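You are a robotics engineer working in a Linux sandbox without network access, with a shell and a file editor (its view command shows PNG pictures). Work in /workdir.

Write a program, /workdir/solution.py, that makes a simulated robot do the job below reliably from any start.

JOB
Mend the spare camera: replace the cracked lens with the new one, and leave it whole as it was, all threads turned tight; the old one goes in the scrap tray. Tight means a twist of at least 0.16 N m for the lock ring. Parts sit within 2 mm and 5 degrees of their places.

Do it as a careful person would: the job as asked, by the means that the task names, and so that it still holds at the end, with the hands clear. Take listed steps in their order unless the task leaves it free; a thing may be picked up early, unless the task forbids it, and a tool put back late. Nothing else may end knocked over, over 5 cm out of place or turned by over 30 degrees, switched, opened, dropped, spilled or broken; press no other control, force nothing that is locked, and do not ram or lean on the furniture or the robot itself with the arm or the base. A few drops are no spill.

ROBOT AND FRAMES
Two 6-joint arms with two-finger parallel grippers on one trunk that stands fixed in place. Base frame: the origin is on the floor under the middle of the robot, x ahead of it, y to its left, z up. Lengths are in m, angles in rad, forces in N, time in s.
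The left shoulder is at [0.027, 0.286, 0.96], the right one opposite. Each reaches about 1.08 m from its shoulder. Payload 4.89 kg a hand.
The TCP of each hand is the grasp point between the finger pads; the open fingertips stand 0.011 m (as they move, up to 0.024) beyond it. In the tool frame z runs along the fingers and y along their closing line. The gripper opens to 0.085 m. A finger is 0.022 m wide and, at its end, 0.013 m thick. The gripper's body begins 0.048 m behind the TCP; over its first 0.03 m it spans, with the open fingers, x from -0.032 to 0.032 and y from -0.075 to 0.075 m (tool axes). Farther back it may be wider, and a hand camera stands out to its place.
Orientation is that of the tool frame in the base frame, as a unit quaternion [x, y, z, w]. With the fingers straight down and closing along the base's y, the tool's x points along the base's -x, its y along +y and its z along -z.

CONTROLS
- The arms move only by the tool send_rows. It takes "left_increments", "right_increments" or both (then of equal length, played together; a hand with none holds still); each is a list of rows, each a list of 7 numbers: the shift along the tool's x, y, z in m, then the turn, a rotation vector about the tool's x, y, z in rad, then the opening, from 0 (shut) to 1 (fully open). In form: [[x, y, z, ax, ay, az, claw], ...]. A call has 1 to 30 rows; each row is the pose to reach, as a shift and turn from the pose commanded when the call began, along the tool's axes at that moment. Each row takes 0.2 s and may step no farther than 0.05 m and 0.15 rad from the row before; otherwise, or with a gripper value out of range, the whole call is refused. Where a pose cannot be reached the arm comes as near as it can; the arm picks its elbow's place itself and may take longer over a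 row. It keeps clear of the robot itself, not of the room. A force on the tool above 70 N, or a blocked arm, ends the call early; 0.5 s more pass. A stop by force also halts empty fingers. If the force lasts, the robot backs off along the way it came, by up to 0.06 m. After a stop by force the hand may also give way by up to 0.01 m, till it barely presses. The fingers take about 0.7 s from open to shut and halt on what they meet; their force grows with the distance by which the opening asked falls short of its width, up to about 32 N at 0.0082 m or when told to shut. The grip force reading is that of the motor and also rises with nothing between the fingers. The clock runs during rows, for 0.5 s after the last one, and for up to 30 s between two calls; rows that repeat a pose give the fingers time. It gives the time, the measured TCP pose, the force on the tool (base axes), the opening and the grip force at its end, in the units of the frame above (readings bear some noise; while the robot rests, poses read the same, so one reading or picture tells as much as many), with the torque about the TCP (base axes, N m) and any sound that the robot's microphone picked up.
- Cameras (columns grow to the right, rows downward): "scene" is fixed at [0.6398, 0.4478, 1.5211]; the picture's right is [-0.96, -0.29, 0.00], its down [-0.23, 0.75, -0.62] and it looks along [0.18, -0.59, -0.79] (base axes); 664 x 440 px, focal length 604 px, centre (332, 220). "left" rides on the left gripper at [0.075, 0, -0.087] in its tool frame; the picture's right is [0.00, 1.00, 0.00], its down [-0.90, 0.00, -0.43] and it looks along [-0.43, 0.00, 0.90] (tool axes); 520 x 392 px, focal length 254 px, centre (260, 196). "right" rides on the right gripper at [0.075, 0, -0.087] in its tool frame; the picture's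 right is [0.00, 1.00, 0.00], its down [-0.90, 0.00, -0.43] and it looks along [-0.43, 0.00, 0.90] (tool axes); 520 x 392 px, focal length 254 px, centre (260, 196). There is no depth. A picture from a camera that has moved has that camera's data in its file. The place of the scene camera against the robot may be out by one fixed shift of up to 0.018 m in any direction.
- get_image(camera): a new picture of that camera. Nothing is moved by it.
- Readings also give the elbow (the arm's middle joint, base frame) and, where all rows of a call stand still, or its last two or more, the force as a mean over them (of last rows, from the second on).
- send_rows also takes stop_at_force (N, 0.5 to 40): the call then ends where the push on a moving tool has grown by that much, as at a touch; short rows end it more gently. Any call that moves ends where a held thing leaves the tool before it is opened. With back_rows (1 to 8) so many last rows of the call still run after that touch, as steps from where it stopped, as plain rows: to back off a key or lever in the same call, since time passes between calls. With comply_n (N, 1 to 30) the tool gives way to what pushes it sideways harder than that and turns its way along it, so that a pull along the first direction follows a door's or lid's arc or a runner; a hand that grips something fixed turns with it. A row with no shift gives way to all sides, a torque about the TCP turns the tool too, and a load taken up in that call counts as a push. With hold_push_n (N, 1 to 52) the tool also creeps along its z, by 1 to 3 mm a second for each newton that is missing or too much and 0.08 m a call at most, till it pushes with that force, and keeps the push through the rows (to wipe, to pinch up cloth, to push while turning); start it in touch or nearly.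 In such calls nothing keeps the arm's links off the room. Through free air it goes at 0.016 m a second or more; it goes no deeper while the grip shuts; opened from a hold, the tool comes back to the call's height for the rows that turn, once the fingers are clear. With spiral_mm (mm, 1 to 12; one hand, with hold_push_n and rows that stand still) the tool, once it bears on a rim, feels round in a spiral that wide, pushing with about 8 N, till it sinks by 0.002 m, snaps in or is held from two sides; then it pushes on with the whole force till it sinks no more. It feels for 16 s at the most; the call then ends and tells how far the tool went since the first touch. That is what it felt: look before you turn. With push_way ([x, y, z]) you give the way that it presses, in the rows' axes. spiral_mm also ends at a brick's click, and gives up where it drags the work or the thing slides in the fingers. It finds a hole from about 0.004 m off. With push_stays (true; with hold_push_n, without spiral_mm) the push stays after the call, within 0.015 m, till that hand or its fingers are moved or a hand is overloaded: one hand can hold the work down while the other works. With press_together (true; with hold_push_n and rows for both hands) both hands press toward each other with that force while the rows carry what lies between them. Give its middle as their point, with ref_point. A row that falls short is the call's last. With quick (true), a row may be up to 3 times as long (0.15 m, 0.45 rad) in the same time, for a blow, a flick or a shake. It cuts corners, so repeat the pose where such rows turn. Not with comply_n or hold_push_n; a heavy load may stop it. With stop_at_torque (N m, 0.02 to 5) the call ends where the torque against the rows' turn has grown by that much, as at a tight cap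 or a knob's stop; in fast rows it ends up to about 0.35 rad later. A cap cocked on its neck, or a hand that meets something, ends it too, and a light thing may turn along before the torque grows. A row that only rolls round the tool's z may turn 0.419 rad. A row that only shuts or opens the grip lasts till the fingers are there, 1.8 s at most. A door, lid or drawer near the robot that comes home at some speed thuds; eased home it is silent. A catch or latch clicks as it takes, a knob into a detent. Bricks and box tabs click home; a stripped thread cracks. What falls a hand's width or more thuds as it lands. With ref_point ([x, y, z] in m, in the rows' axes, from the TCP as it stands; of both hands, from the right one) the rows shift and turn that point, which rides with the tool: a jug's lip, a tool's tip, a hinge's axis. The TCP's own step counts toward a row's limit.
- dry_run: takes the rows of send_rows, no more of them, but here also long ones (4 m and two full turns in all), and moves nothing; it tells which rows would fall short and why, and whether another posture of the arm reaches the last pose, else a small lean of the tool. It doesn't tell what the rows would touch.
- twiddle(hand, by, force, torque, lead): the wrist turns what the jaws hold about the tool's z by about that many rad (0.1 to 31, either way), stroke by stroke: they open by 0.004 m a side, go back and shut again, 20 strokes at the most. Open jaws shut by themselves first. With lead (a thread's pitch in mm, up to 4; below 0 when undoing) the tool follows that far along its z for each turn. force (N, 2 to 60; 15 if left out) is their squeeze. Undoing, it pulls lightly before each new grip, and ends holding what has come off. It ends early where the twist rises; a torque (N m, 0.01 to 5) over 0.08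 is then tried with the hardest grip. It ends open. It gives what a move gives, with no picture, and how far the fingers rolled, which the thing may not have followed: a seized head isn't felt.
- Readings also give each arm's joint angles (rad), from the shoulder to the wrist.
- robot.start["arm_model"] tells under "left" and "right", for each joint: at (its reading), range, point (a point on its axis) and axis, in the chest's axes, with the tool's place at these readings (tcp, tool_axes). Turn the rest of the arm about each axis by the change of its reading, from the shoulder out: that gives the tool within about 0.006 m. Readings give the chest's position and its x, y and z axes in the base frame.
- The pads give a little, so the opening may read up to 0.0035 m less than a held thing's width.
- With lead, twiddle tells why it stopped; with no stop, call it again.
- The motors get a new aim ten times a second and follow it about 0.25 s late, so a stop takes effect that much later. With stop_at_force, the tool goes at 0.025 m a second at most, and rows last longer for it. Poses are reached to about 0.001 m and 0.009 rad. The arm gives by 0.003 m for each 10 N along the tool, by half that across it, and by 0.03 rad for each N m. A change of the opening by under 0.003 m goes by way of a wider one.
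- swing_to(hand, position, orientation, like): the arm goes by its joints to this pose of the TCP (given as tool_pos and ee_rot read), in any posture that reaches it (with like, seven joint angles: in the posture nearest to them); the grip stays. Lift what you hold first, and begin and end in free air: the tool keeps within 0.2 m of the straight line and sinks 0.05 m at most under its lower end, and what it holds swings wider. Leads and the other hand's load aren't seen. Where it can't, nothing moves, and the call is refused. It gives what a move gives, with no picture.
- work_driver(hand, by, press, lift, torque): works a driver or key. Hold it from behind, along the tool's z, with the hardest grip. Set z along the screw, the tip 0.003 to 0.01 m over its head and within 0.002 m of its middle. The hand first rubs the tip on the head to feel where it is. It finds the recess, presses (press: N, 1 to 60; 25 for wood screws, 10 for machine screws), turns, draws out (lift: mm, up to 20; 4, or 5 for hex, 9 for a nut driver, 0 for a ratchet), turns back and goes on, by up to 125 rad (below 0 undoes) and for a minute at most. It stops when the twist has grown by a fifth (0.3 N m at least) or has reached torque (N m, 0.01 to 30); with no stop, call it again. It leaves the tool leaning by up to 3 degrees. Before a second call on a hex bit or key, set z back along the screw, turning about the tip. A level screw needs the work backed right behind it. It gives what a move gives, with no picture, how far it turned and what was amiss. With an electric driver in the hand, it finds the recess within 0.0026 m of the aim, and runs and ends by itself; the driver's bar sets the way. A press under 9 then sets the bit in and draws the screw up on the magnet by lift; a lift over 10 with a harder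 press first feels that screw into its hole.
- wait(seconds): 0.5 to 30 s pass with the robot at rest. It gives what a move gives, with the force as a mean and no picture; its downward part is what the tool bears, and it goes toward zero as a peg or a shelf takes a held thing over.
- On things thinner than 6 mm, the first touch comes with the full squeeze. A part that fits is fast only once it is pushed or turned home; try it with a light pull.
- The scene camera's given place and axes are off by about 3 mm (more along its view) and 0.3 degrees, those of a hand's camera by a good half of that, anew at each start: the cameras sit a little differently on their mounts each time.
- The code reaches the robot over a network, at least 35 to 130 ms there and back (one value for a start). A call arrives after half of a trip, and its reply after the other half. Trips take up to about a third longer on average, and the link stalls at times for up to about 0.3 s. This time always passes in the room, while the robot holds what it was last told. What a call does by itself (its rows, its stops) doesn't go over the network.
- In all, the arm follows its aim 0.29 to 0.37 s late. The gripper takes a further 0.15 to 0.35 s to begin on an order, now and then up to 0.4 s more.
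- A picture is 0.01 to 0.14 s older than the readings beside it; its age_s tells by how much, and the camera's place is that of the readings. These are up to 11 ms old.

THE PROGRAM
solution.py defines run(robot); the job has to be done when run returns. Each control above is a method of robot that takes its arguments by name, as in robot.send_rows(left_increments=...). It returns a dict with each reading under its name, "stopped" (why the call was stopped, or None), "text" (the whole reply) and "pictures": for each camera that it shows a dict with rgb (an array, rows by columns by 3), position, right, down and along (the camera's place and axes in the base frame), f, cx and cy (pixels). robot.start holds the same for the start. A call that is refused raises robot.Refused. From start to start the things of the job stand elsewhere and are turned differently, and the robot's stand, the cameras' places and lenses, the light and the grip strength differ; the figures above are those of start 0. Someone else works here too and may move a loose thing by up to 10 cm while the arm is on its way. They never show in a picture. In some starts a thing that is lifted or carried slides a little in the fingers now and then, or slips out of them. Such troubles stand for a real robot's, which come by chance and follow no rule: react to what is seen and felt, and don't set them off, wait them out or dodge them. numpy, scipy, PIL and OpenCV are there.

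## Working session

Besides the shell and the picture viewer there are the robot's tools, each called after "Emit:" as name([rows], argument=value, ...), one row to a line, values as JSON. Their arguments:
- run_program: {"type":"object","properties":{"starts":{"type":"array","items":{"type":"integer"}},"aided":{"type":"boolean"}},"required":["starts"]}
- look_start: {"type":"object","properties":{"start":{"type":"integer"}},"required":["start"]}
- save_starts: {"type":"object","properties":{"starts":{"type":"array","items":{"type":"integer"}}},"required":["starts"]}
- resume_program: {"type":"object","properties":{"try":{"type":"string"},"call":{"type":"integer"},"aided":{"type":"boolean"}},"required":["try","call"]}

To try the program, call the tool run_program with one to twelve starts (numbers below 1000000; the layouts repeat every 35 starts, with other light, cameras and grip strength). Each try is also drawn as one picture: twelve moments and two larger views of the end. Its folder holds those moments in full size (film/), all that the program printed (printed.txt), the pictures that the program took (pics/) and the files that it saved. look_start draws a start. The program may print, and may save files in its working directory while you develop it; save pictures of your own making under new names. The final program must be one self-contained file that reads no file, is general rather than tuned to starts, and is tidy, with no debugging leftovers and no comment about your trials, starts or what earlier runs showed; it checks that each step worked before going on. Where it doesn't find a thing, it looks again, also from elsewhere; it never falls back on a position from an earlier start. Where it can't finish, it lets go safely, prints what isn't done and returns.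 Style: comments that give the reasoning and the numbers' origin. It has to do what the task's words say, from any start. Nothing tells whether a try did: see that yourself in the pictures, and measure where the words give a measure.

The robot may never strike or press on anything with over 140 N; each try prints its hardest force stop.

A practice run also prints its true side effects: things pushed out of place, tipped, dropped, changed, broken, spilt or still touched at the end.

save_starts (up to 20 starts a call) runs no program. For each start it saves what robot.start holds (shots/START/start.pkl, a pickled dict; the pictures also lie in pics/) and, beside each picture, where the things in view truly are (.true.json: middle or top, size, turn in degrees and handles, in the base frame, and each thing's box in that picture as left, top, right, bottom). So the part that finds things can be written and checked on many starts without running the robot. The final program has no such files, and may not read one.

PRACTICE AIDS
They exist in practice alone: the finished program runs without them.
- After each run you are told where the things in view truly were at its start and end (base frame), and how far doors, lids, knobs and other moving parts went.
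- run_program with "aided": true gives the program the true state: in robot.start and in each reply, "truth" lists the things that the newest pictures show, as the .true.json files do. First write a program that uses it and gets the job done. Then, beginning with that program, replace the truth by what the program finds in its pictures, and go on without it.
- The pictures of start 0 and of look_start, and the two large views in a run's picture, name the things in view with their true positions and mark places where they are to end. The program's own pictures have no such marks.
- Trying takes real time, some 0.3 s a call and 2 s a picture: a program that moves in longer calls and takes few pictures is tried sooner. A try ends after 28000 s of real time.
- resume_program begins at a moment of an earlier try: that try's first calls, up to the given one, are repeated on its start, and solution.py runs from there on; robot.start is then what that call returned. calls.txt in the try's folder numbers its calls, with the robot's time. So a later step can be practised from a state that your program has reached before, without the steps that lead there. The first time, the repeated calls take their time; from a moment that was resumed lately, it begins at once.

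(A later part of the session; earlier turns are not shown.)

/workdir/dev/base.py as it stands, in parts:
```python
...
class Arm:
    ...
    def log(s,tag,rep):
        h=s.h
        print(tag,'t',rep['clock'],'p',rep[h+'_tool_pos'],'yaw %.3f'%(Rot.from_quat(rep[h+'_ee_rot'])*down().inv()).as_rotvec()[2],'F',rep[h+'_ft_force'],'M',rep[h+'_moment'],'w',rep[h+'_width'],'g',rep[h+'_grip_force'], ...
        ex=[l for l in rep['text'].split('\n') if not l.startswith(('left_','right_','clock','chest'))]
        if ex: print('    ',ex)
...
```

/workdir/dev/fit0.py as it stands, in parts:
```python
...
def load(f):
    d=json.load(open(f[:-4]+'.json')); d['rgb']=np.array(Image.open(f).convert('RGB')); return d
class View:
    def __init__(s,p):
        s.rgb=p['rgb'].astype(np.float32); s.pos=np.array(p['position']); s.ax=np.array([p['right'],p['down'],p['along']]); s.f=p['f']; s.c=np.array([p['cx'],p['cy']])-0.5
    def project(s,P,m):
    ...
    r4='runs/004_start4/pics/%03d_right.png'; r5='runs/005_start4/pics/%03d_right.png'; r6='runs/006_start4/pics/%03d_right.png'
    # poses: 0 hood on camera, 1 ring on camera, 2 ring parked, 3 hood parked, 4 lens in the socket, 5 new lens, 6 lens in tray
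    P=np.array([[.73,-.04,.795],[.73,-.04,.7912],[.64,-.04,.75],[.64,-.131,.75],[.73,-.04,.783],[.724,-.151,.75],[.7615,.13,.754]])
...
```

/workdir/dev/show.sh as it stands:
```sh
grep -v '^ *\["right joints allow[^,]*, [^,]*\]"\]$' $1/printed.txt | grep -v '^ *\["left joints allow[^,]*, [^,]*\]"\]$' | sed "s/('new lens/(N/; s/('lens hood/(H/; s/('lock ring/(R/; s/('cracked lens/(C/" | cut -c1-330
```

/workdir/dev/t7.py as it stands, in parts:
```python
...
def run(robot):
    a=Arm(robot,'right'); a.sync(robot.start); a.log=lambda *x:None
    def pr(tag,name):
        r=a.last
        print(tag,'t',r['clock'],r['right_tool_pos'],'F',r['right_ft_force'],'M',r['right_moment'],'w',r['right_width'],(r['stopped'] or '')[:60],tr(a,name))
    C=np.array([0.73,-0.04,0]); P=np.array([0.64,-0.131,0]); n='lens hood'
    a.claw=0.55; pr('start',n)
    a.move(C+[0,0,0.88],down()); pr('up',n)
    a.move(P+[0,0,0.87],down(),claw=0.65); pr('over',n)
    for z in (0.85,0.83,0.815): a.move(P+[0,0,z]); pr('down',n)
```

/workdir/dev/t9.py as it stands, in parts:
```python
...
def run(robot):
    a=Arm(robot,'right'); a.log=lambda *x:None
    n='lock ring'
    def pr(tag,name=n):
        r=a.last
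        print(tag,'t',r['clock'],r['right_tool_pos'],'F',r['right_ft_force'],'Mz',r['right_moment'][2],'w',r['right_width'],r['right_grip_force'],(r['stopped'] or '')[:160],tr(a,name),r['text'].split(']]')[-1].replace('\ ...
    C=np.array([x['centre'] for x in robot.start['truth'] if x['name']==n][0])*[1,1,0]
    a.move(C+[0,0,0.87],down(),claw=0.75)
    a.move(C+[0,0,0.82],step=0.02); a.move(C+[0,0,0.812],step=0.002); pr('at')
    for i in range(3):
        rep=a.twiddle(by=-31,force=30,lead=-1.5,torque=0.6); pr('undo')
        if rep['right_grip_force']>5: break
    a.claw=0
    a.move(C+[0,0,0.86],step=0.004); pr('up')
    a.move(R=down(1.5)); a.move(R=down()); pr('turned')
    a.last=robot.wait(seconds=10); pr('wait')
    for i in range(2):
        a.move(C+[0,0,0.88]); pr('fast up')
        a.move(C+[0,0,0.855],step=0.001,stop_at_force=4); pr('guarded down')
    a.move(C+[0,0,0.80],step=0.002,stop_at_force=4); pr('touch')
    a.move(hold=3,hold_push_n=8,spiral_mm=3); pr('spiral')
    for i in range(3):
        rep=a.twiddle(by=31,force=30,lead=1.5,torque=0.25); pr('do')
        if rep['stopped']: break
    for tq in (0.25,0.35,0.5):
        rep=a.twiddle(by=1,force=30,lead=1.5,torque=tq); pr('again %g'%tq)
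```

View /tmp/m.png

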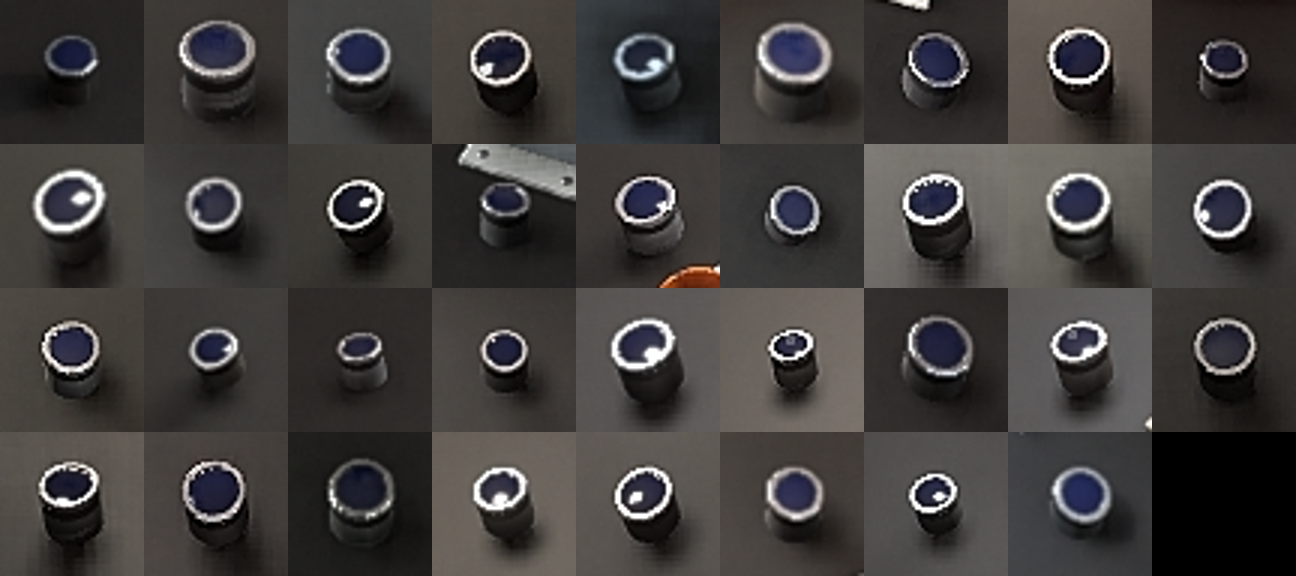

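```bash
cd /workdir; cat > dev/p1_vision.py <<'E'
"""Replace the cracked lens of the spare camera.

The camera is bolted to the desk, looking up. Its lens stands loose in the bore
of a threaded neck; the orange hood sits over the lens; the blue lock ring
passes over the hood and clamps the hood's flange to the neck. So: unscrew the
ring, set ring and hood aside, put the old lens in the tray, then seat the new
lens, the hood and the ring, and turn the ring tight.

All places come from pictures. Lengths are in m, angles in rad, forces in N.
"""
from dataclasses import dataclass

import cv2
import numpy as np
from scipy.ndimage import map_coordinates
from scipy.optimize import least_squares
from scipy.spatial.transform import Rotation

UP = np.array([0.0, 0.0, 1.0])


# --------------------------------------------------------------------------
# The parts
# --------------------------------------------------------------------------

@dataclass(frozen=True)
class Part:
    """A round part. Its place is its foot, the middle of its underside.

    Sizes are the parts' own, as measured in close pictures. The circles
    (radius, height over the foot) are the edges that bound its coloured area.
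    """
    name: str
    colour: str
    height: float
    width: float    # across the place where the fingers hold it
    outer: tuple    # circles of its outline
    inner: tuple    # circles of the hole seen through it
    grip: float     # TCP over the foot when held
    entry: float    # foot over the desk where it first meets the camera
    seat: float     # foot over the desk where it comes to rest on the camera


# The fingertips reach 0.021 past the TCP at the ring's width and 0.024 at the
# lens's. The grips keep them 3 mm above the desk (ring), the flange (hood) or
# the neck (lens), and otherwise cover as much of the part as they can.
RING = Part("lock ring", "blue", 0.015, 0.0495,
            ((0.0244, 0.015), (0.0244, 0.0)), ((0.0178, 0.015), (0.0208, 0.0)),
            grip=0.0235, entry=0.073, seat=0.0457)
HOOD = Part("lens hood", "orange", 0.028, 0.035,
            ((0.0176, 0.028), (0.020, 0.0)), ((0.0156, 0.028), (0.0106, 0.0172)),
            grip=0.030, entry=0.061, seat=0.045)
# Only the lens's chrome rim stands out from the dark desk.
OLD_LENS, NEW_LENS = (
    Part(name, "chrome", 0.028, 0.028,
         ((0.0137, 0.028), (0.0137, 0.027)), ((0.0113, 0.028),),
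         grip=0.0385, entry=0.045, seat=0.033)
    for name in ("cracked lens", "new lens"))

RING_HOME = 0.0412      # the ring's foot over the desk when it is screwed down
THREAD_PITCH = 1.5      # mm a turn
TRAY_SIZE = (0.100, 0.075)
TRAY_RIM, TRAY_FLOOR = 0.022, 0.004

# On the whole camera the ring hides the hood's flange and the hood the ring's hole.
MOUNTED_HOOD = Part(HOOD.name, HOOD.colour, HOOD.height, HOOD.width,
                    ((0.0176, 0.028), (0.0176, 0.0112)), HOOD.inner,
                    HOOD.grip, HOOD.entry, HOOD.seat)
MOUNTED_RING = Part(RING.name, RING.colour, RING.height, RING.width,
                    RING.outer, (), RING.grip, RING.entry, RING_HOME)

# Hue range (degrees) and least saturation of the three plastics, wide enough
# for the cameras' colour casts. The lens's navy glass lies above 232 degrees.
COLOURS = {"orange": (12, 42, 0.5), "blue": (205, 232, 0.36), "red": (-15, 10, 0.42)}


# --------------------------------------------------------------------------
# Pictures
# --------------------------------------------------------------------------

def unit(vector):
    return vector / np.linalg.norm(vector, axis=-1, keepdims=True)


def sample(image, pixels):
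    return map_coordinates(image, [pixels[..., 1], pixels[..., 0]], order=1, mode="nearest")


class View:
    """A picture with its camera. `mount` is the camera's shift and turn
    against its given place, in its own axes; rows from `clear_rows` on may
    show the fingers."""

    def __init__(self, picture, mount=np.zeros(6), clear_rows=None):
        self.rgb = np.asarray(picture["rgb"], np.float32)
        self.hsv = cv2.cvtColor(self.rgb / 255, cv2.COLOR_RGB2HSV)
        self.given_place = np.array(picture["position"], float)
        self.given_axes = np.array([picture[k] for k in ("right", "down", "along")], float)
        self.focal = picture["f"]
        self.centre = np.array([picture["cx"], picture["cy"]]) - 0.5
        self.size = np.array(self.rgb.shape[1::-1])
        self.clear_rows = clear_rows or self.size[1]
        self.set_mount(mount)

    def set_mount(self, mount):
        self.place = self.given_place + mount[:3] @ self.given_axes
        self.axes = Rotation.from_rotvec(mount[3:]).as_matrix().T @ self.given_axes

    def project(self, points):
        local = (points - self.place) @ self.axes.T
        return self.focal * local[..., :2] / np.maximum(local[..., 2:], 1e-3) + self.centre

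    def ray(self, pixels):
        flat = (np.asarray(pixels, float) - self.centre) / self.focal
        return unit(flat @ self.axes[:2] + self.axes[2])

    def on_plane(self, pixels, z):
        ray = self.ray(pixels)
        return self.place + ray * (z - self.place[2]) / np.minimum(ray[..., 2:], -1e-3)

    def shows(self, pixels, margin=0):
        return np.all((pixels >= margin) & (pixels <= self.size - 1 - margin), axis=-1)

    def mask(self, colour):
        low, high, saturation = COLOURS[colour]
        hue = (self.hsv[..., 0] + 60) % 360 - 60
        return ((hue >= low) & (hue <= high) & (self.hsv[..., 1] > saturation)
                & (self.hsv[..., 2] > 0.12)).astype(np.uint8)

    def contrast(self, colour):
        """A picture that is high on the part and mixes linearly across its edge."""
        if colour == "chrome":
            return self.rgb.mean(axis=2)
        warmth = self.rgb[..., 0] - self.rgb[..., 2]
        return warmth if colour == "orange" else -warmth

    def blobs(self, colour, least=20):
        """The pixels of each patch of that colour, the largest first."""
        mask = cv2.morphologyEx(self.mask(colour), cv2.MORPH_CLOSE, np.ones((3, 3), np.uint8))
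        count, labels, stats, _ = cv2.connectedComponentsWithStats(mask)
        large = [i for i in range(1, count) if stats[i, cv2.CC_STAT_AREA] >= least]
        large.sort(key=lambda i: -stats[i, cv2.CC_STAT_AREA])
        return [np.argwhere(labels == i)[:, ::-1].astype(np.float32) for i in large[:12]]

    def from_above(self, image, grid):
        """The image laid over a grid of points, and which of them it shows."""
        pixels = self.project(grid).astype(np.float32)
        seen = self.shows(pixels, 2) & (pixels[..., 1] < self.clear_rows)
        return cv2.remap(image, pixels[..., 0], pixels[..., 1], cv2.INTER_LINEAR,
                         borderMode=cv2.BORDER_REPLICATE), seen


def level_grid(middle, z, reach, cell):
    steps = np.arange(-reach, reach + cell / 2, cell)
    x, y = np.meshgrid(middle[0] + steps, middle[1] + steps, indexing="ij")
    return np.dstack([x, y, np.full_like(x, z)])


# --------------------------------------------------------------------------
# Fitting a round part to its edges
# --------------------------------------------------------------------------

ANGLES = np.linspace(0, 2 * np.pi, 72, endpoint=False)
CIRCLE = np.column_stack([np.cos(ANGLES), np.sin(ANGLES), np.zeros(len(ANGLES))])


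@dataclass
class Pose:
    foot: np.ndarray
    axis: np.ndarray
    quality: float = 0.0    # share of the outline that lies on a matching edge

    def place(self, points):
        """Points given about the part's foot and axis, in the base frame."""
        side = unit(np.cross(self.axis, np.eye(3)[np.argmin(np.abs(self.axis))]))
        return self.foot + points @ np.array([side, np.cross(self.axis, side), self.axis])

    def moved(self, shift, turn=np.zeros(3)):
        return Pose(self.foot + shift, Rotation.from_rotvec(turn).apply(self.axis))

    @property
    def tilt(self):
        return np.arccos(np.clip(self.axis[2], -1, 1))


def upright(xy, z):
    return Pose(np.array([xy[0], xy[1], z]), UP)


def outline(view, part, pose):
    """The points of the part's circles that bound it in this view (base frame),
    and their normals in the picture, pointing off the part."""
    circles = [(radius, height, side) for side, group in ((1, part.outer), (-1, part.inner))
               for radius, height in group]
    points = np.array([pose.place(CIRCLE * r + UP * h) for r, h, _ in circles])
    pixels = view.project(points)
    along = np.roll(pixels, -1, axis=1) - np.roll(pixels, 1, axis=1)
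    normals = unit(along[..., ::-1] * [1, -1] + 1e-9)
    bounds = np.zeros(points.shape[:2], bool)
    hull = cv2.convexHull(pixels[:len(part.outer)].reshape(-1, 2).astype(np.float32),
                          returnPoints=False)
    bounds.ravel()[hull.ravel()] = True
    for i, (_, _, side) in enumerate(circles):
        normals[i] *= side * np.sign(np.sum(normals[i] * (pixels[i] - pixels[i].mean(axis=0))))
        if side < 0:
            # The hole's border is where the sight line passes through all inner circles.
            bounds[i] = True
            rays = points[i] - view.place
            for radius, height in part.inner:
                middle = pose.foot + pose.axis * height
                depth = ((middle - view.place) @ pose.axis) / (rays @ pose.axis + 1e-12)
                off_axis = np.linalg.norm(view.place + rays * depth[:, None] - middle, axis=1)
                bounds[i] &= off_axis < radius + 1e-6
    return points[bounds], normals[bounds]


def find_edges(view, part, pose, reach):
    """Where the picture shows the part's edge within `reach` pixels of its
    outline: model points, edge pixels, normals, and the outline's point count."""
    points, normals = outline(view, part, pose)
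    pixels = view.project(points)
    steps = np.arange(-reach - 1, reach + 1.01, 0.25)
    profiles = sample(view.contrast(part.colour),
                      pixels[:, None] + steps[:, None] * normals[:, None])
    drop = profiles[:, :-8] - profiles[:, 8:]       # over two pixels
    peak = drop.argmax(axis=1)
    index = np.arange(drop.shape[1])
    weight = np.clip(drop - 0.6 * drop.max(axis=1, keepdims=True), 0, None)
    weight *= np.abs(index - peak[:, None]) <= 6
    edges = pixels + normals * (weight @ steps[4:-4] / (weight.sum(axis=1) + 1e-9))[:, None]
    # A step of 12 grey levels is well above the cameras' grain.
    good = (drop.max(axis=1) > 12) & (peak > 0) & (peak < index[-1]) & view.shows(edges, 2)
    if part.colour != "chrome":
        mask = view.mask(part.colour).astype(np.float32)
        good &= sample(mask, edges - 2 * normals) > 0.5
    return points[good], edges[good], normals[good], len(points)


def misfit(view, points, edges, normals):
    return np.sum((view.project(points) - edges) * normals, axis=1)


def best_shift(view, part, pose, shifts):
    """The pose moved by the one of these shifts that lays its outline best on edges."""
    points, normals = outline(view, part, pose)
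    pixels = view.project(points + shifts[:, None])
    image = view.contrast(part.colour)
    drop = sample(image, pixels - 1.5 * normals) - sample(image, pixels + 1.5 * normals)
    return pose.moved(shifts[np.clip(drop, -20, 40).sum(axis=1).argmax()])


def shifts_in_plane(first, second, reach, step=0.001):
    steps = np.arange(-reach, reach + step / 2, step)
    return (steps[:, None, None] * first + steps[:, None] * second).reshape(-1, 3)


def fit(view, part, guess, slack, frame=np.eye(3)):
    """The part's pose near a guess. `slack` is how far the guess may be out:
    three shifts and two tilts, along and about the rows of `frame`."""
    slack = np.asarray(slack, float)

    def pose_at(values):
        change = values * slack
        return guess.moved(change[:3] @ frame, change[3:] @ frame[:2])

    values = np.zeros(5)
    for reach in (4, 2.5, 1.5):
        start = pose_at(values)
        points, edges, normals, total = find_edges(view, part, start, reach)
        if len(points) < 15:
            return Pose(guess.foot, guess.axis)

        def errors(trial, start=start, points=points, edges=edges, normals=normals):
            pose = pose_at(trial)
            turn = Rotation.from_rotvec(np.cross(start.axis, pose.axis))
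            moved = pose.foot + turn.apply(points - start.foot)
            # Neighbouring edge points err together, so the guess counts for more
            # than their 0.3 pixel scatter alone would suggest.
            return np.concatenate([misfit(view, moved, edges, normals), 0.6 * trial])

        result = least_squares(errors, values, loss="soft_l1", f_scale=0.5, max_nfev=15)
        values = result.x
    pose = pose_at(values)
    pose.quality = np.sum(np.abs(result.fun[:-5]) < 1.0) / total
    return pose


def fit_standing(view, part, foot, reach=0.006, rise=0.0005):
    """The pose of a part that stands upright within `reach` of `foot`."""
    guess = best_shift(view, part, Pose(foot, UP), shifts_in_plane(*np.eye(3)[:2], reach))
    return fit(view, part, guess, (0.005, 0.005, rise, 0.005, 0.005))


def calibrate(views, base):
    """The spare camera's base (its axis at desk height) and the hand camera's
    mounting error together, from views of the whole camera from several sides.

    A shift of the hand camera turns with the hand and the true place does not,
    which tells the two apart. The mount is good to about 2 mm and 3 mrad.
    """
    slack = np.array([0.01] * 3 + [0.002] * 3 + [0.003] * 3)
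    values = np.zeros(9)
    for reach in (8, 5, 2.5, 1.5):
        start = values * slack
        found = []
        for view in views:
            view.set_mount(start[3:])
            for part in (MOUNTED_HOOD, MOUNTED_RING):
                pose = Pose(base + start[:3] + UP * part.seat, UP)
                found.append((view, *find_edges(view, part, pose, reach)))

        def errors(trial, start=start, found=found):
            change = trial * slack
            for view in views:
                view.set_mount(change[3:])
            return np.concatenate(
                [misfit(view, points + change[:3] - start[:3], edges, normals)
                 for view, points, edges, normals, _ in found] + [trial])

        result = least_squares(errors, values, loss="soft_l1", f_scale=0.5, max_nfev=25)
        values = result.x
    quality = np.sum(np.abs(result.fun[:-9]) < 1.0) / sum(item[-1] for item in found)
    return base + values[:3] * slack[:3], values[3:] * slack[3:], quality


# --------------------------------------------------------------------------
# Finding things
# --------------------------------------------------------------------------

def sight_camera(view):
    """The ray to the spare camera's ring and hood, and their distance as told
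    by their size, or None: an orange patch with a blue one of like size round it."""
    best, best_area = None, 0
    rings = view.blobs("blue", 15)
    for hood in view.blobs("orange", 25):
        middle, radius = cv2.minEnclosingCircle(hood)
        for ring in rings:
            ring_middle, ring_radius = cv2.minEnclosingCircle(ring)
            near = np.linalg.norm(np.subtract(middle, ring_middle)) < 1.4 * ring_radius
            both = np.vstack([hood, ring])
            if (near and 0.5 < radius / ring_radius < 1.3 and len(hood) > 1.3 * radius ** 2
                    and view.shows(both, 2).all() and len(both) > best_area):
                best, best_area = both, len(both)
    if best is None:
        return None
    rays = view.ray(best)
    ray = unit(rays.mean(axis=0))
    level = np.cross(ray, UP)
    level = unit(level) if np.linalg.norm(level) > 0.05 else view.axes[0]
    return ray, RING.width / (np.ptp(rays @ level) + 0.5 / view.focal)


def rough_base(views):
    """The spare camera's base from whichever views show it, or None. A ray is
    good to about 1 % of the distance, a distance from size to about 8 %."""
    weights, pull = np.zeros((3, 3)), np.zeros(3)
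    for view in views:
        sighting = sight_camera(view)
        if sighting:
            ray, distance = sighting
            along = np.outer(ray, ray)
            weight = ((np.eye(3) - along) / 0.01 ** 2 + along / 0.08 ** 2) / distance ** 2
            weights += weight
            pull += weight @ (view.place + ray * distance)
    if not weights.any():
        return None
    return np.linalg.solve(weights, pull) - UP * (RING_HOME + RING.height)


def lens_spots(view, near, z, reach):
    """Feet of what may be a lens standing at height z: seen from straight above,
    a rim of its size that is brighter than both the glass and the surroundings."""
    grid = level_grid(near, z + NEW_LENS.height, reach + 0.02, 0.001)
    grey, seen = view.from_above(view.contrast("chrome"), grid)

    def at(radius, angle):
        shift = np.float32([[1, 0, radius * np.cos(angle)], [0, 1, radius * np.sin(angle)]])
        return cv2.warpAffine(grey, shift, grey.shape[::-1], borderMode=cv2.BORDER_REPLICATE)

    score = np.zeros_like(grey)
    for angle in ANGLES[::4]:
        rim = at(12.5, angle)       # mm, as the grid's cells
        beside = np.maximum(at(8, angle), at(17, angle))
        score += np.clip((rim - beside) / (rim + 20), -0.15, 0.3) / (0.3 * len(ANGLES[::4]))
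    score[~seen] = 0
    peaks = np.argwhere((score > 0.35) & (score == cv2.dilate(score, np.ones((21, 21)))))
    spots = []
    for i, j in sorted(peaks, key=lambda peak: -score[tuple(peak)])[:6]:
        rim = view.project(grid[i, j] + 0.0125 * CIRCLE)
        if np.median(sample(view.hsv[..., 1], rim)) < 0.45:      # chrome, not plastic
            spots.append(grid[i, j] - UP * NEW_LENS.height)
    return spots


def is_cracked(view, pose):
    """Cracks are thin bright lines from the glass's middle outward; a lamp's
    glint is one spot. So count the peaks along two circles on the glass."""
    counts = []
    for radius in (0.005, 0.0075):
        pixels = view.project(pose.place(CIRCLE * radius + UP * (NEW_LENS.height - 0.0005)))
        grey = sample(view.contrast("chrome"), pixels)
        bright = grey - np.maximum(np.roll(grey, 4), np.roll(grey, -4)) > 15
        counts.append(np.sum(bright & ~np.roll(bright, 1)))
    return min(counts) >= 3


def find_tray(view, desk):
    """The tray's middle (at desk height) and the bearing of its long side, or None."""
    for blob in view.blobs("red", 150):
        # Its outline is the rim's, widened on the near side by the wall below it.
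        points = view.on_plane(blob, desk + 0.8 * TRAY_RIM)[:, :2].astype(np.float32)
        corners = cv2.boxPoints(cv2.minAreaRect(points))
        sides = sorted((corners[1] - corners[0], corners[2] - corners[1]),
                       key=lambda side: -np.linalg.norm(side))
        error = np.linalg.norm(sides, axis=1) - TRAY_SIZE
        if np.all((error > -0.012) & (error < 0.022)):
            return np.append(corners.mean(axis=0), desk), np.arctan2(sides[0][1], sides[0][0])
    return None


class DeskMap:
    """How far each point of the desk is from anything that is not bare desk.

    Bare desk is smooth and colourless, though glare and shadow change its
    brightness, and it is one stretch, which ends at the desk's edge.
    """
    CELL = 0.002

    def __init__(self, views, middle, reach, ignore=None):
        self.grid = level_grid(middle, middle[2], reach, self.CELL)
        bare = np.zeros(self.grid.shape[:2], bool)
        for view in views:
            smooth = cv2.GaussianBlur(view.rgb, (0, 0), 1.2)
            grey = np.log(smooth.mean(axis=2) + 25)
            slope = np.hypot(cv2.Sobel(grey, cv2.CV_32F, 1, 0), cv2.Sobel(grey, cv2.CV_32F, 0, 1)) / 8
            tint = (smooth.max(axis=2) - smooth.min(axis=2)) / (smooth.max(axis=2) + 25)
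            busy = ((slope > 0.022) | (tint > 0.3)).astype(np.uint8)
            if ignore is not None:
                hull = cv2.convexHull(view.project(ignore).astype(np.int32))
                cv2.fillConvexPoly(busy, hull, 0)
                cv2.polylines(busy, [hull], True, 0, 9)
            busy, seen = view.from_above(busy.astype(np.float32), self.grid)
            count, labels = cv2.connectedComponents((seen & (busy < 0.3)).astype(np.uint8),
                                                    connectivity=4)
            # The desk is the largest smooth stretch close to the middle.
            close = np.linalg.norm(self.grid - middle, axis=2) < 0.11
            areas = np.bincount(labels[close], minlength=count)[1:]
            if areas.any():
                bare |= labels == 1 + areas.argmax()
        bare[[0, -1], :] = bare[:, [0, -1]] = False
        self.room = cv2.distanceTransform(bare.astype(np.uint8), cv2.DIST_L2, 5) * self.CELL

    def room_at(self, points):
        cells = (points[..., :2] - self.grid[0, 0, :2]) / self.CELL
        return sample(self.room, cells[..., ::-1])
E
cat > dev/vt1.py <<'E'
import pickle,json,sys,time
exec(open('dev/p1_vision.py').read())
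np.set_printoptions(precision=1,suppress=True)
for s in range(35):
    d=pickle.load(open(f'shots/{s}/start.pkl','rb'))
    T={}
    for c in ['scene','left','right']:
        for t in json.load(open(f'shots/{s}/pics/000_{c}.true.json'))['things']: T[t['name']+('T' if 'top' in t else '')]=t
    B=np.array(T['lens hood']['centre'])*[1,1,0]+[0,0,.75]
    V=[View(d['pictures'][c]) for c in ['scene','left','right']]
    e=[rough_base([v]) for v in V]; b=rough_base(V)
    t0=time.time(); L=lens_spots(V[0],B,.75,0.35); dt=time.time()-t0
    tr=find_tray(V[0],.75)
    print(s,[None if x is None else np.round((x-B)*1e3).tolist() for x in e],(b-B)*1e3 if b is not None else None,'lens',[np.round((l-T['new lens']['centre'])[:2]*1e3).tolist() for l in L],'tray',None if tr is None else ((tr[0]-T['scrap trayT']['top'])[:2]*1e3,round((np.degrees(tr[1])-T['scrap trayT']['yaw']+90)%180-90)))
print(dt)
E
python3 dev/vt1.py
```

```text
0 [[-2.0, -35.0, -17.0], [157.0, -71.0, -134.0], [-44.0, -19.0, 37.0]] [-5.9 -4.3  9. ] lens [[-6.0, -25.0], [-6.0, -24.0], [217.0, 169.0], [275.0, 265.0], [271.0, 351.0]] tray (array([ -6.9, -19.7]), 0)
1 [[-5.0, -11.0, 20.0], [66.0, -27.0, -43.0], None] [-9.6  4.3  7.4] lens [[-20.0, 7.0], [-20.0, 8.0], [-20.0, 9.0], [-19.0, 8.0], [208.0, 382.0], [212.0, 316.0]] tray None
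2 [[0.0, -16.0, 36.0], None, [-19.0, -28.0, 20.0]] [-8.2 -9.1  7.8] lens [[-19.0, 10.0], [-18.0, 10.0], [-18.0, 11.0], [-17.0, 10.0], [-17.0, 11.0], [240.0, 372.0]] tray None
3 [[4.0, -7.0, -4.0], None, None] [ 4.4 -7.  -3.7] lens [[3.0, -6.0]] tray (array([ 4.7, -6.2]), 0)
4 [[8.0, 20.0, 22.0], None, [8.0, 12.0, -22.0]] [-2.6  3.7 -6.2] lens [[-4.0, 1.0]] tray (array([-1. ,  7.7]), -1)
5 [[-9.0, -16.0, 24.0], [-10.0, 6.0, 9.0], [-14.0, -15.0, 14.0]] [-6.6 -0.6  4.1] lens [[-20.0, 6.0], [-19.0, 6.0], [-19.0, 7.0], [-18.0, 6.0], [125.0, 426.0], [130.0, 360.0]] tray None
6 [[-4.0, 6.0, 7.0], None, None] [-4.3  5.8  7.3] lens [[-5.0, 12.0], [-5.0, 13.0], [-5.0, 14.0], [-4.0, 13.0], [174.0, 279.0], [151.0, 355.0]] tray None
7 [[-5.0, 1.0, -1.0], None, None] [-4.6  1.3 -1. ] lens [[-9.0, 0.0], [-9.0, 1.0], [-8.0, 0.0], [-8.0, 1.0]] tray (array([-5.3,  3.5]), 1)
8 [[17.0, -42.0, 52.0], None, [-36.0, -36.0, 39.0]] [-5.1 -3.   6.6] lens [[-1.0, 5.0], [-1.0, 6.0], [-1.0, 7.0], [0.0, 5.0], [0.0, 6.0], [0.0, 7.0]] tray (array([0.3, 4.8]), 0)
9 [[-4.0, -2.0, 14.0], [-8.0, 7.0, 7.0], [222.0, 191.0, -253.0]] [-4.7  2.3  3.4] lens [[-12.0, -10.0]] tray (array([-11.6, -10.1]), 0)
10 [[3.0, -10.0, 13.0], None, [-16.0, -22.0, 19.0]] [-4.1 -6.2  4.6] lens [[-4.0, -8.0], [-4.0, -7.0], [-4.0, -6.0], [-3.0, -8.0], [-3.0, -7.0], [-2.0, -8.0]] tray (array([-7.2, -1.8]), 0)
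11 [[3.0, -5.0, -5.0], None, [63.0, 59.0, -78.0]] [ 2.8  2.8 -1.8] lens [[3.0, -7.0], [234.0, -103.0]] tray (array([ 3., -4.]), 0)
12 [[12.0, -54.0, 46.0], None, [41.0, 46.0, -56.0]] [-3.4  4.5 -5.7] lens [[-7.0, -1.0], [195.0, 275.0], [191.0, 339.0], [195.0, 253.0], [198.0, 188.0], [249.0, 331.0]] tray None
13 [[10.0, -3.0, 15.0], None, None] [10.  -3.  14.7] lens [[7.0, -17.0]] tray (array([  7.5, -12.2]), 0)
14 [[-2.0, -6.0, 5.0], [168.0, -165.0, -182.0], [-30.0, -9.0, 21.0]] [-4.6 -3.9 -1.4] lens [[-4.0, -1.0], [-4.0, 0.0], [-3.0, -2.0], [-3.0, -1.0], [-3.0, 0.0], [115.0, 352.0]] tray (array([-2.6,  0.5]), 0)
15 [[-4.0, -12.0, 7.0], [-6.0, 3.0, 12.0], [-32.0, -17.0, 28.0]] [-2.6 -6.1  4.9] lens [[-17.0, -15.0], [-17.0, -14.0], [-16.0, -14.0], [-15.0, -14.0]] tray (array([-12. ,  -9.8]), 0)
16 [[-11.0, -4.0, -5.0], None, None] [-11.2  -3.7  -4.8] lens [[-12.0, -6.0], [-12.0, -5.0], [-11.0, -6.0], [225.0, 411.0], [228.0, 346.0], [226.0, 389.0]] tray (array([-5.5, -3.1]), -1)
17 [[10.0, 3.0, 8.0], [13.0, -18.0, -17.0], None] [ 2.1 -1.9  1. ] lens [[6.0, 5.0], [217.0, 514.0]] tray (array([4.1, 9.6]), 0)
18 [[-7.0, 3.0, 12.0], [-5.0, 6.0, 7.0], None] [-6.9  6.8  9. ] lens [[-16.0, 10.0], [-16.0, 11.0], [-16.0, 12.0], [-15.0, 10.0], [-15.0, 11.0], [-15.0, 12.0]] tray (array([-11.1,  11.4]), 1)
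19 [[-14.0, -9.0, -19.0], [-8.0, 3.0, 8.0], [33.0, 32.0, -37.0]] [-4.6  0.5  3.4] lens [[-11.0, -4.0], [264.0, -100.0], [260.0, -118.0]] tray (array([-10.1,  -2.9]), 0)
20 [[-6.0, 7.0, 6.0], None, None] [-6.3  7.3  5.6] lens [[-8.0, -3.0], [-7.0, -4.0], [-7.0, -3.0], [218.0, -42.0], [229.0, -27.0]] tray (array([-5.1,  3.8]), -1)
21 [[-2.0, 0.0, -9.0], [331.0, -300.0, -358.0], [-22.0, -21.0, 25.0]] [-3.5 -3.9  0.4] lens [[1.0, -4.0], [2.0, -4.0], [2.0, -3.0], [3.0, -4.0], [3.0, -3.0], [197.0, 407.0]] tray (array([ 6.6, -2.6]), 0)
22 [[-11.0, -6.0, -2.0], None, [-7.0, -4.0, 8.0]] [-6.5 -3.7  6.4] lens [[-12.0, -12.0]] tray (array([-14.5,  -7.3]), 1)
23 [[2.0, 15.0, 14.0], None, [-37.0, -17.0, 25.0]] [-7.2 -2.6  2.7] lens [[-11.0, -4.0], [-11.0, -3.0], [-10.0, -3.0], [207.0, -177.0], [197.0, -193.0]] tray (array([-6.5,  4.9]), 0)
24 [[2.0, -4.0, 16.0], None, [-10.0, -11.0, 13.0]] [-2.6 -1.8  5.3] lens [[-7.0, 8.0], [-6.0, 7.0], [-6.0, 8.0], [-5.0, 8.0], [95.0, 328.0], [98.0, 263.0]] tray (array([-4.8,  6.1]), 1)
25 [[11.0, -4.0, -0.0], None, None] [10.9 -4.1 -0.2] lens [[7.0, -11.0]] tray (array([10.4, -4.7]), 0)
26 [[-10.0, 4.0, 2.0], [7.0, -7.0, -10.0], [-17.0, -23.0, 17.0]] [-3.1 -1.6  0.9] lens [[-15.0, 3.0], [-15.0, 4.0], [-14.0, 3.0], [-14.0, 4.0], [-13.0, 3.0], [-13.0, 4.0]] tray (array([-12.8,   6.7]), 0)
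27 [[-63.0, -30.0, -65.0], [-5.0, -0.0, 2.0], None] [-4.9 -3.2  1.3] lens [[-20.0, -15.0]] tray (array([-16.9,  -8.9]), -1)
28 [[-16.0, 13.0, -13.0], None, [-14.0, -21.0, 20.0]] [-2.9 -0.8  1.8] lens [[-12.0, 8.0], [-11.0, 8.0], [-11.0, 9.0], [-10.0, 8.0], [130.0, 464.0], [162.0, 456.0]] tray None
29 [[12.0, -14.0, 18.0], [73.0, -82.0, -86.0], [-13.0, -16.0, 18.0]] [ 0.2 -3.2  0.5] lens [[6.0, -1.0], [7.0, -1.0], [7.0, 0.0], [8.0, 0.0], [375.0, 179.0], [367.0, 332.0]] tray None
30 [[-17.0, -13.0, -55.0], None, [43.0, 13.0, -21.0]] [12.9  1.6 -1.8] lens [[5.0, 1.0]] tray (array([7.6, 5.3]), 0)
31 [[2.0, 15.0, 4.0], [-2.0, -6.0, -6.0], [-22.0, -9.0, 21.0]] [-2.7  1.  -0.5] lens [[-5.0, 10.0], [-4.0, 10.0], [-3.0, 10.0], [-3.0, 11.0]] tray (array([-2.3, 16.7]), 0)
32 [[7.0, 9.0, 3.0], None, [-15.0, -20.0, 24.0]] [ 3.3  4.8 -2.6] lens [[4.0, 10.0], [4.0, 11.0], [5.0, 9.0], [5.0, 10.0], [5.0, 11.0], [6.0, 10.0]] tray None
33 [[10.0, -5.0, -3.0], None, None] [ 9.5 -4.6 -2.6] lens [[5.0, -9.0]] tray (array([ 9.4, -5.9]), 0)
34 [[7.0, -22.0, 43.0], [-20.0, 21.0, 22.0], None] [-5.3  0.5  0.7] lens [[-10.0, 0.0], [-10.0, 1.0], [-10.0, 2.0], [-9.0, 0.0], [-9.0, 1.0], [-9.0, 2.0]] tray (array([-8.7,  0.9]), 0)
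0.23503446578979492
```

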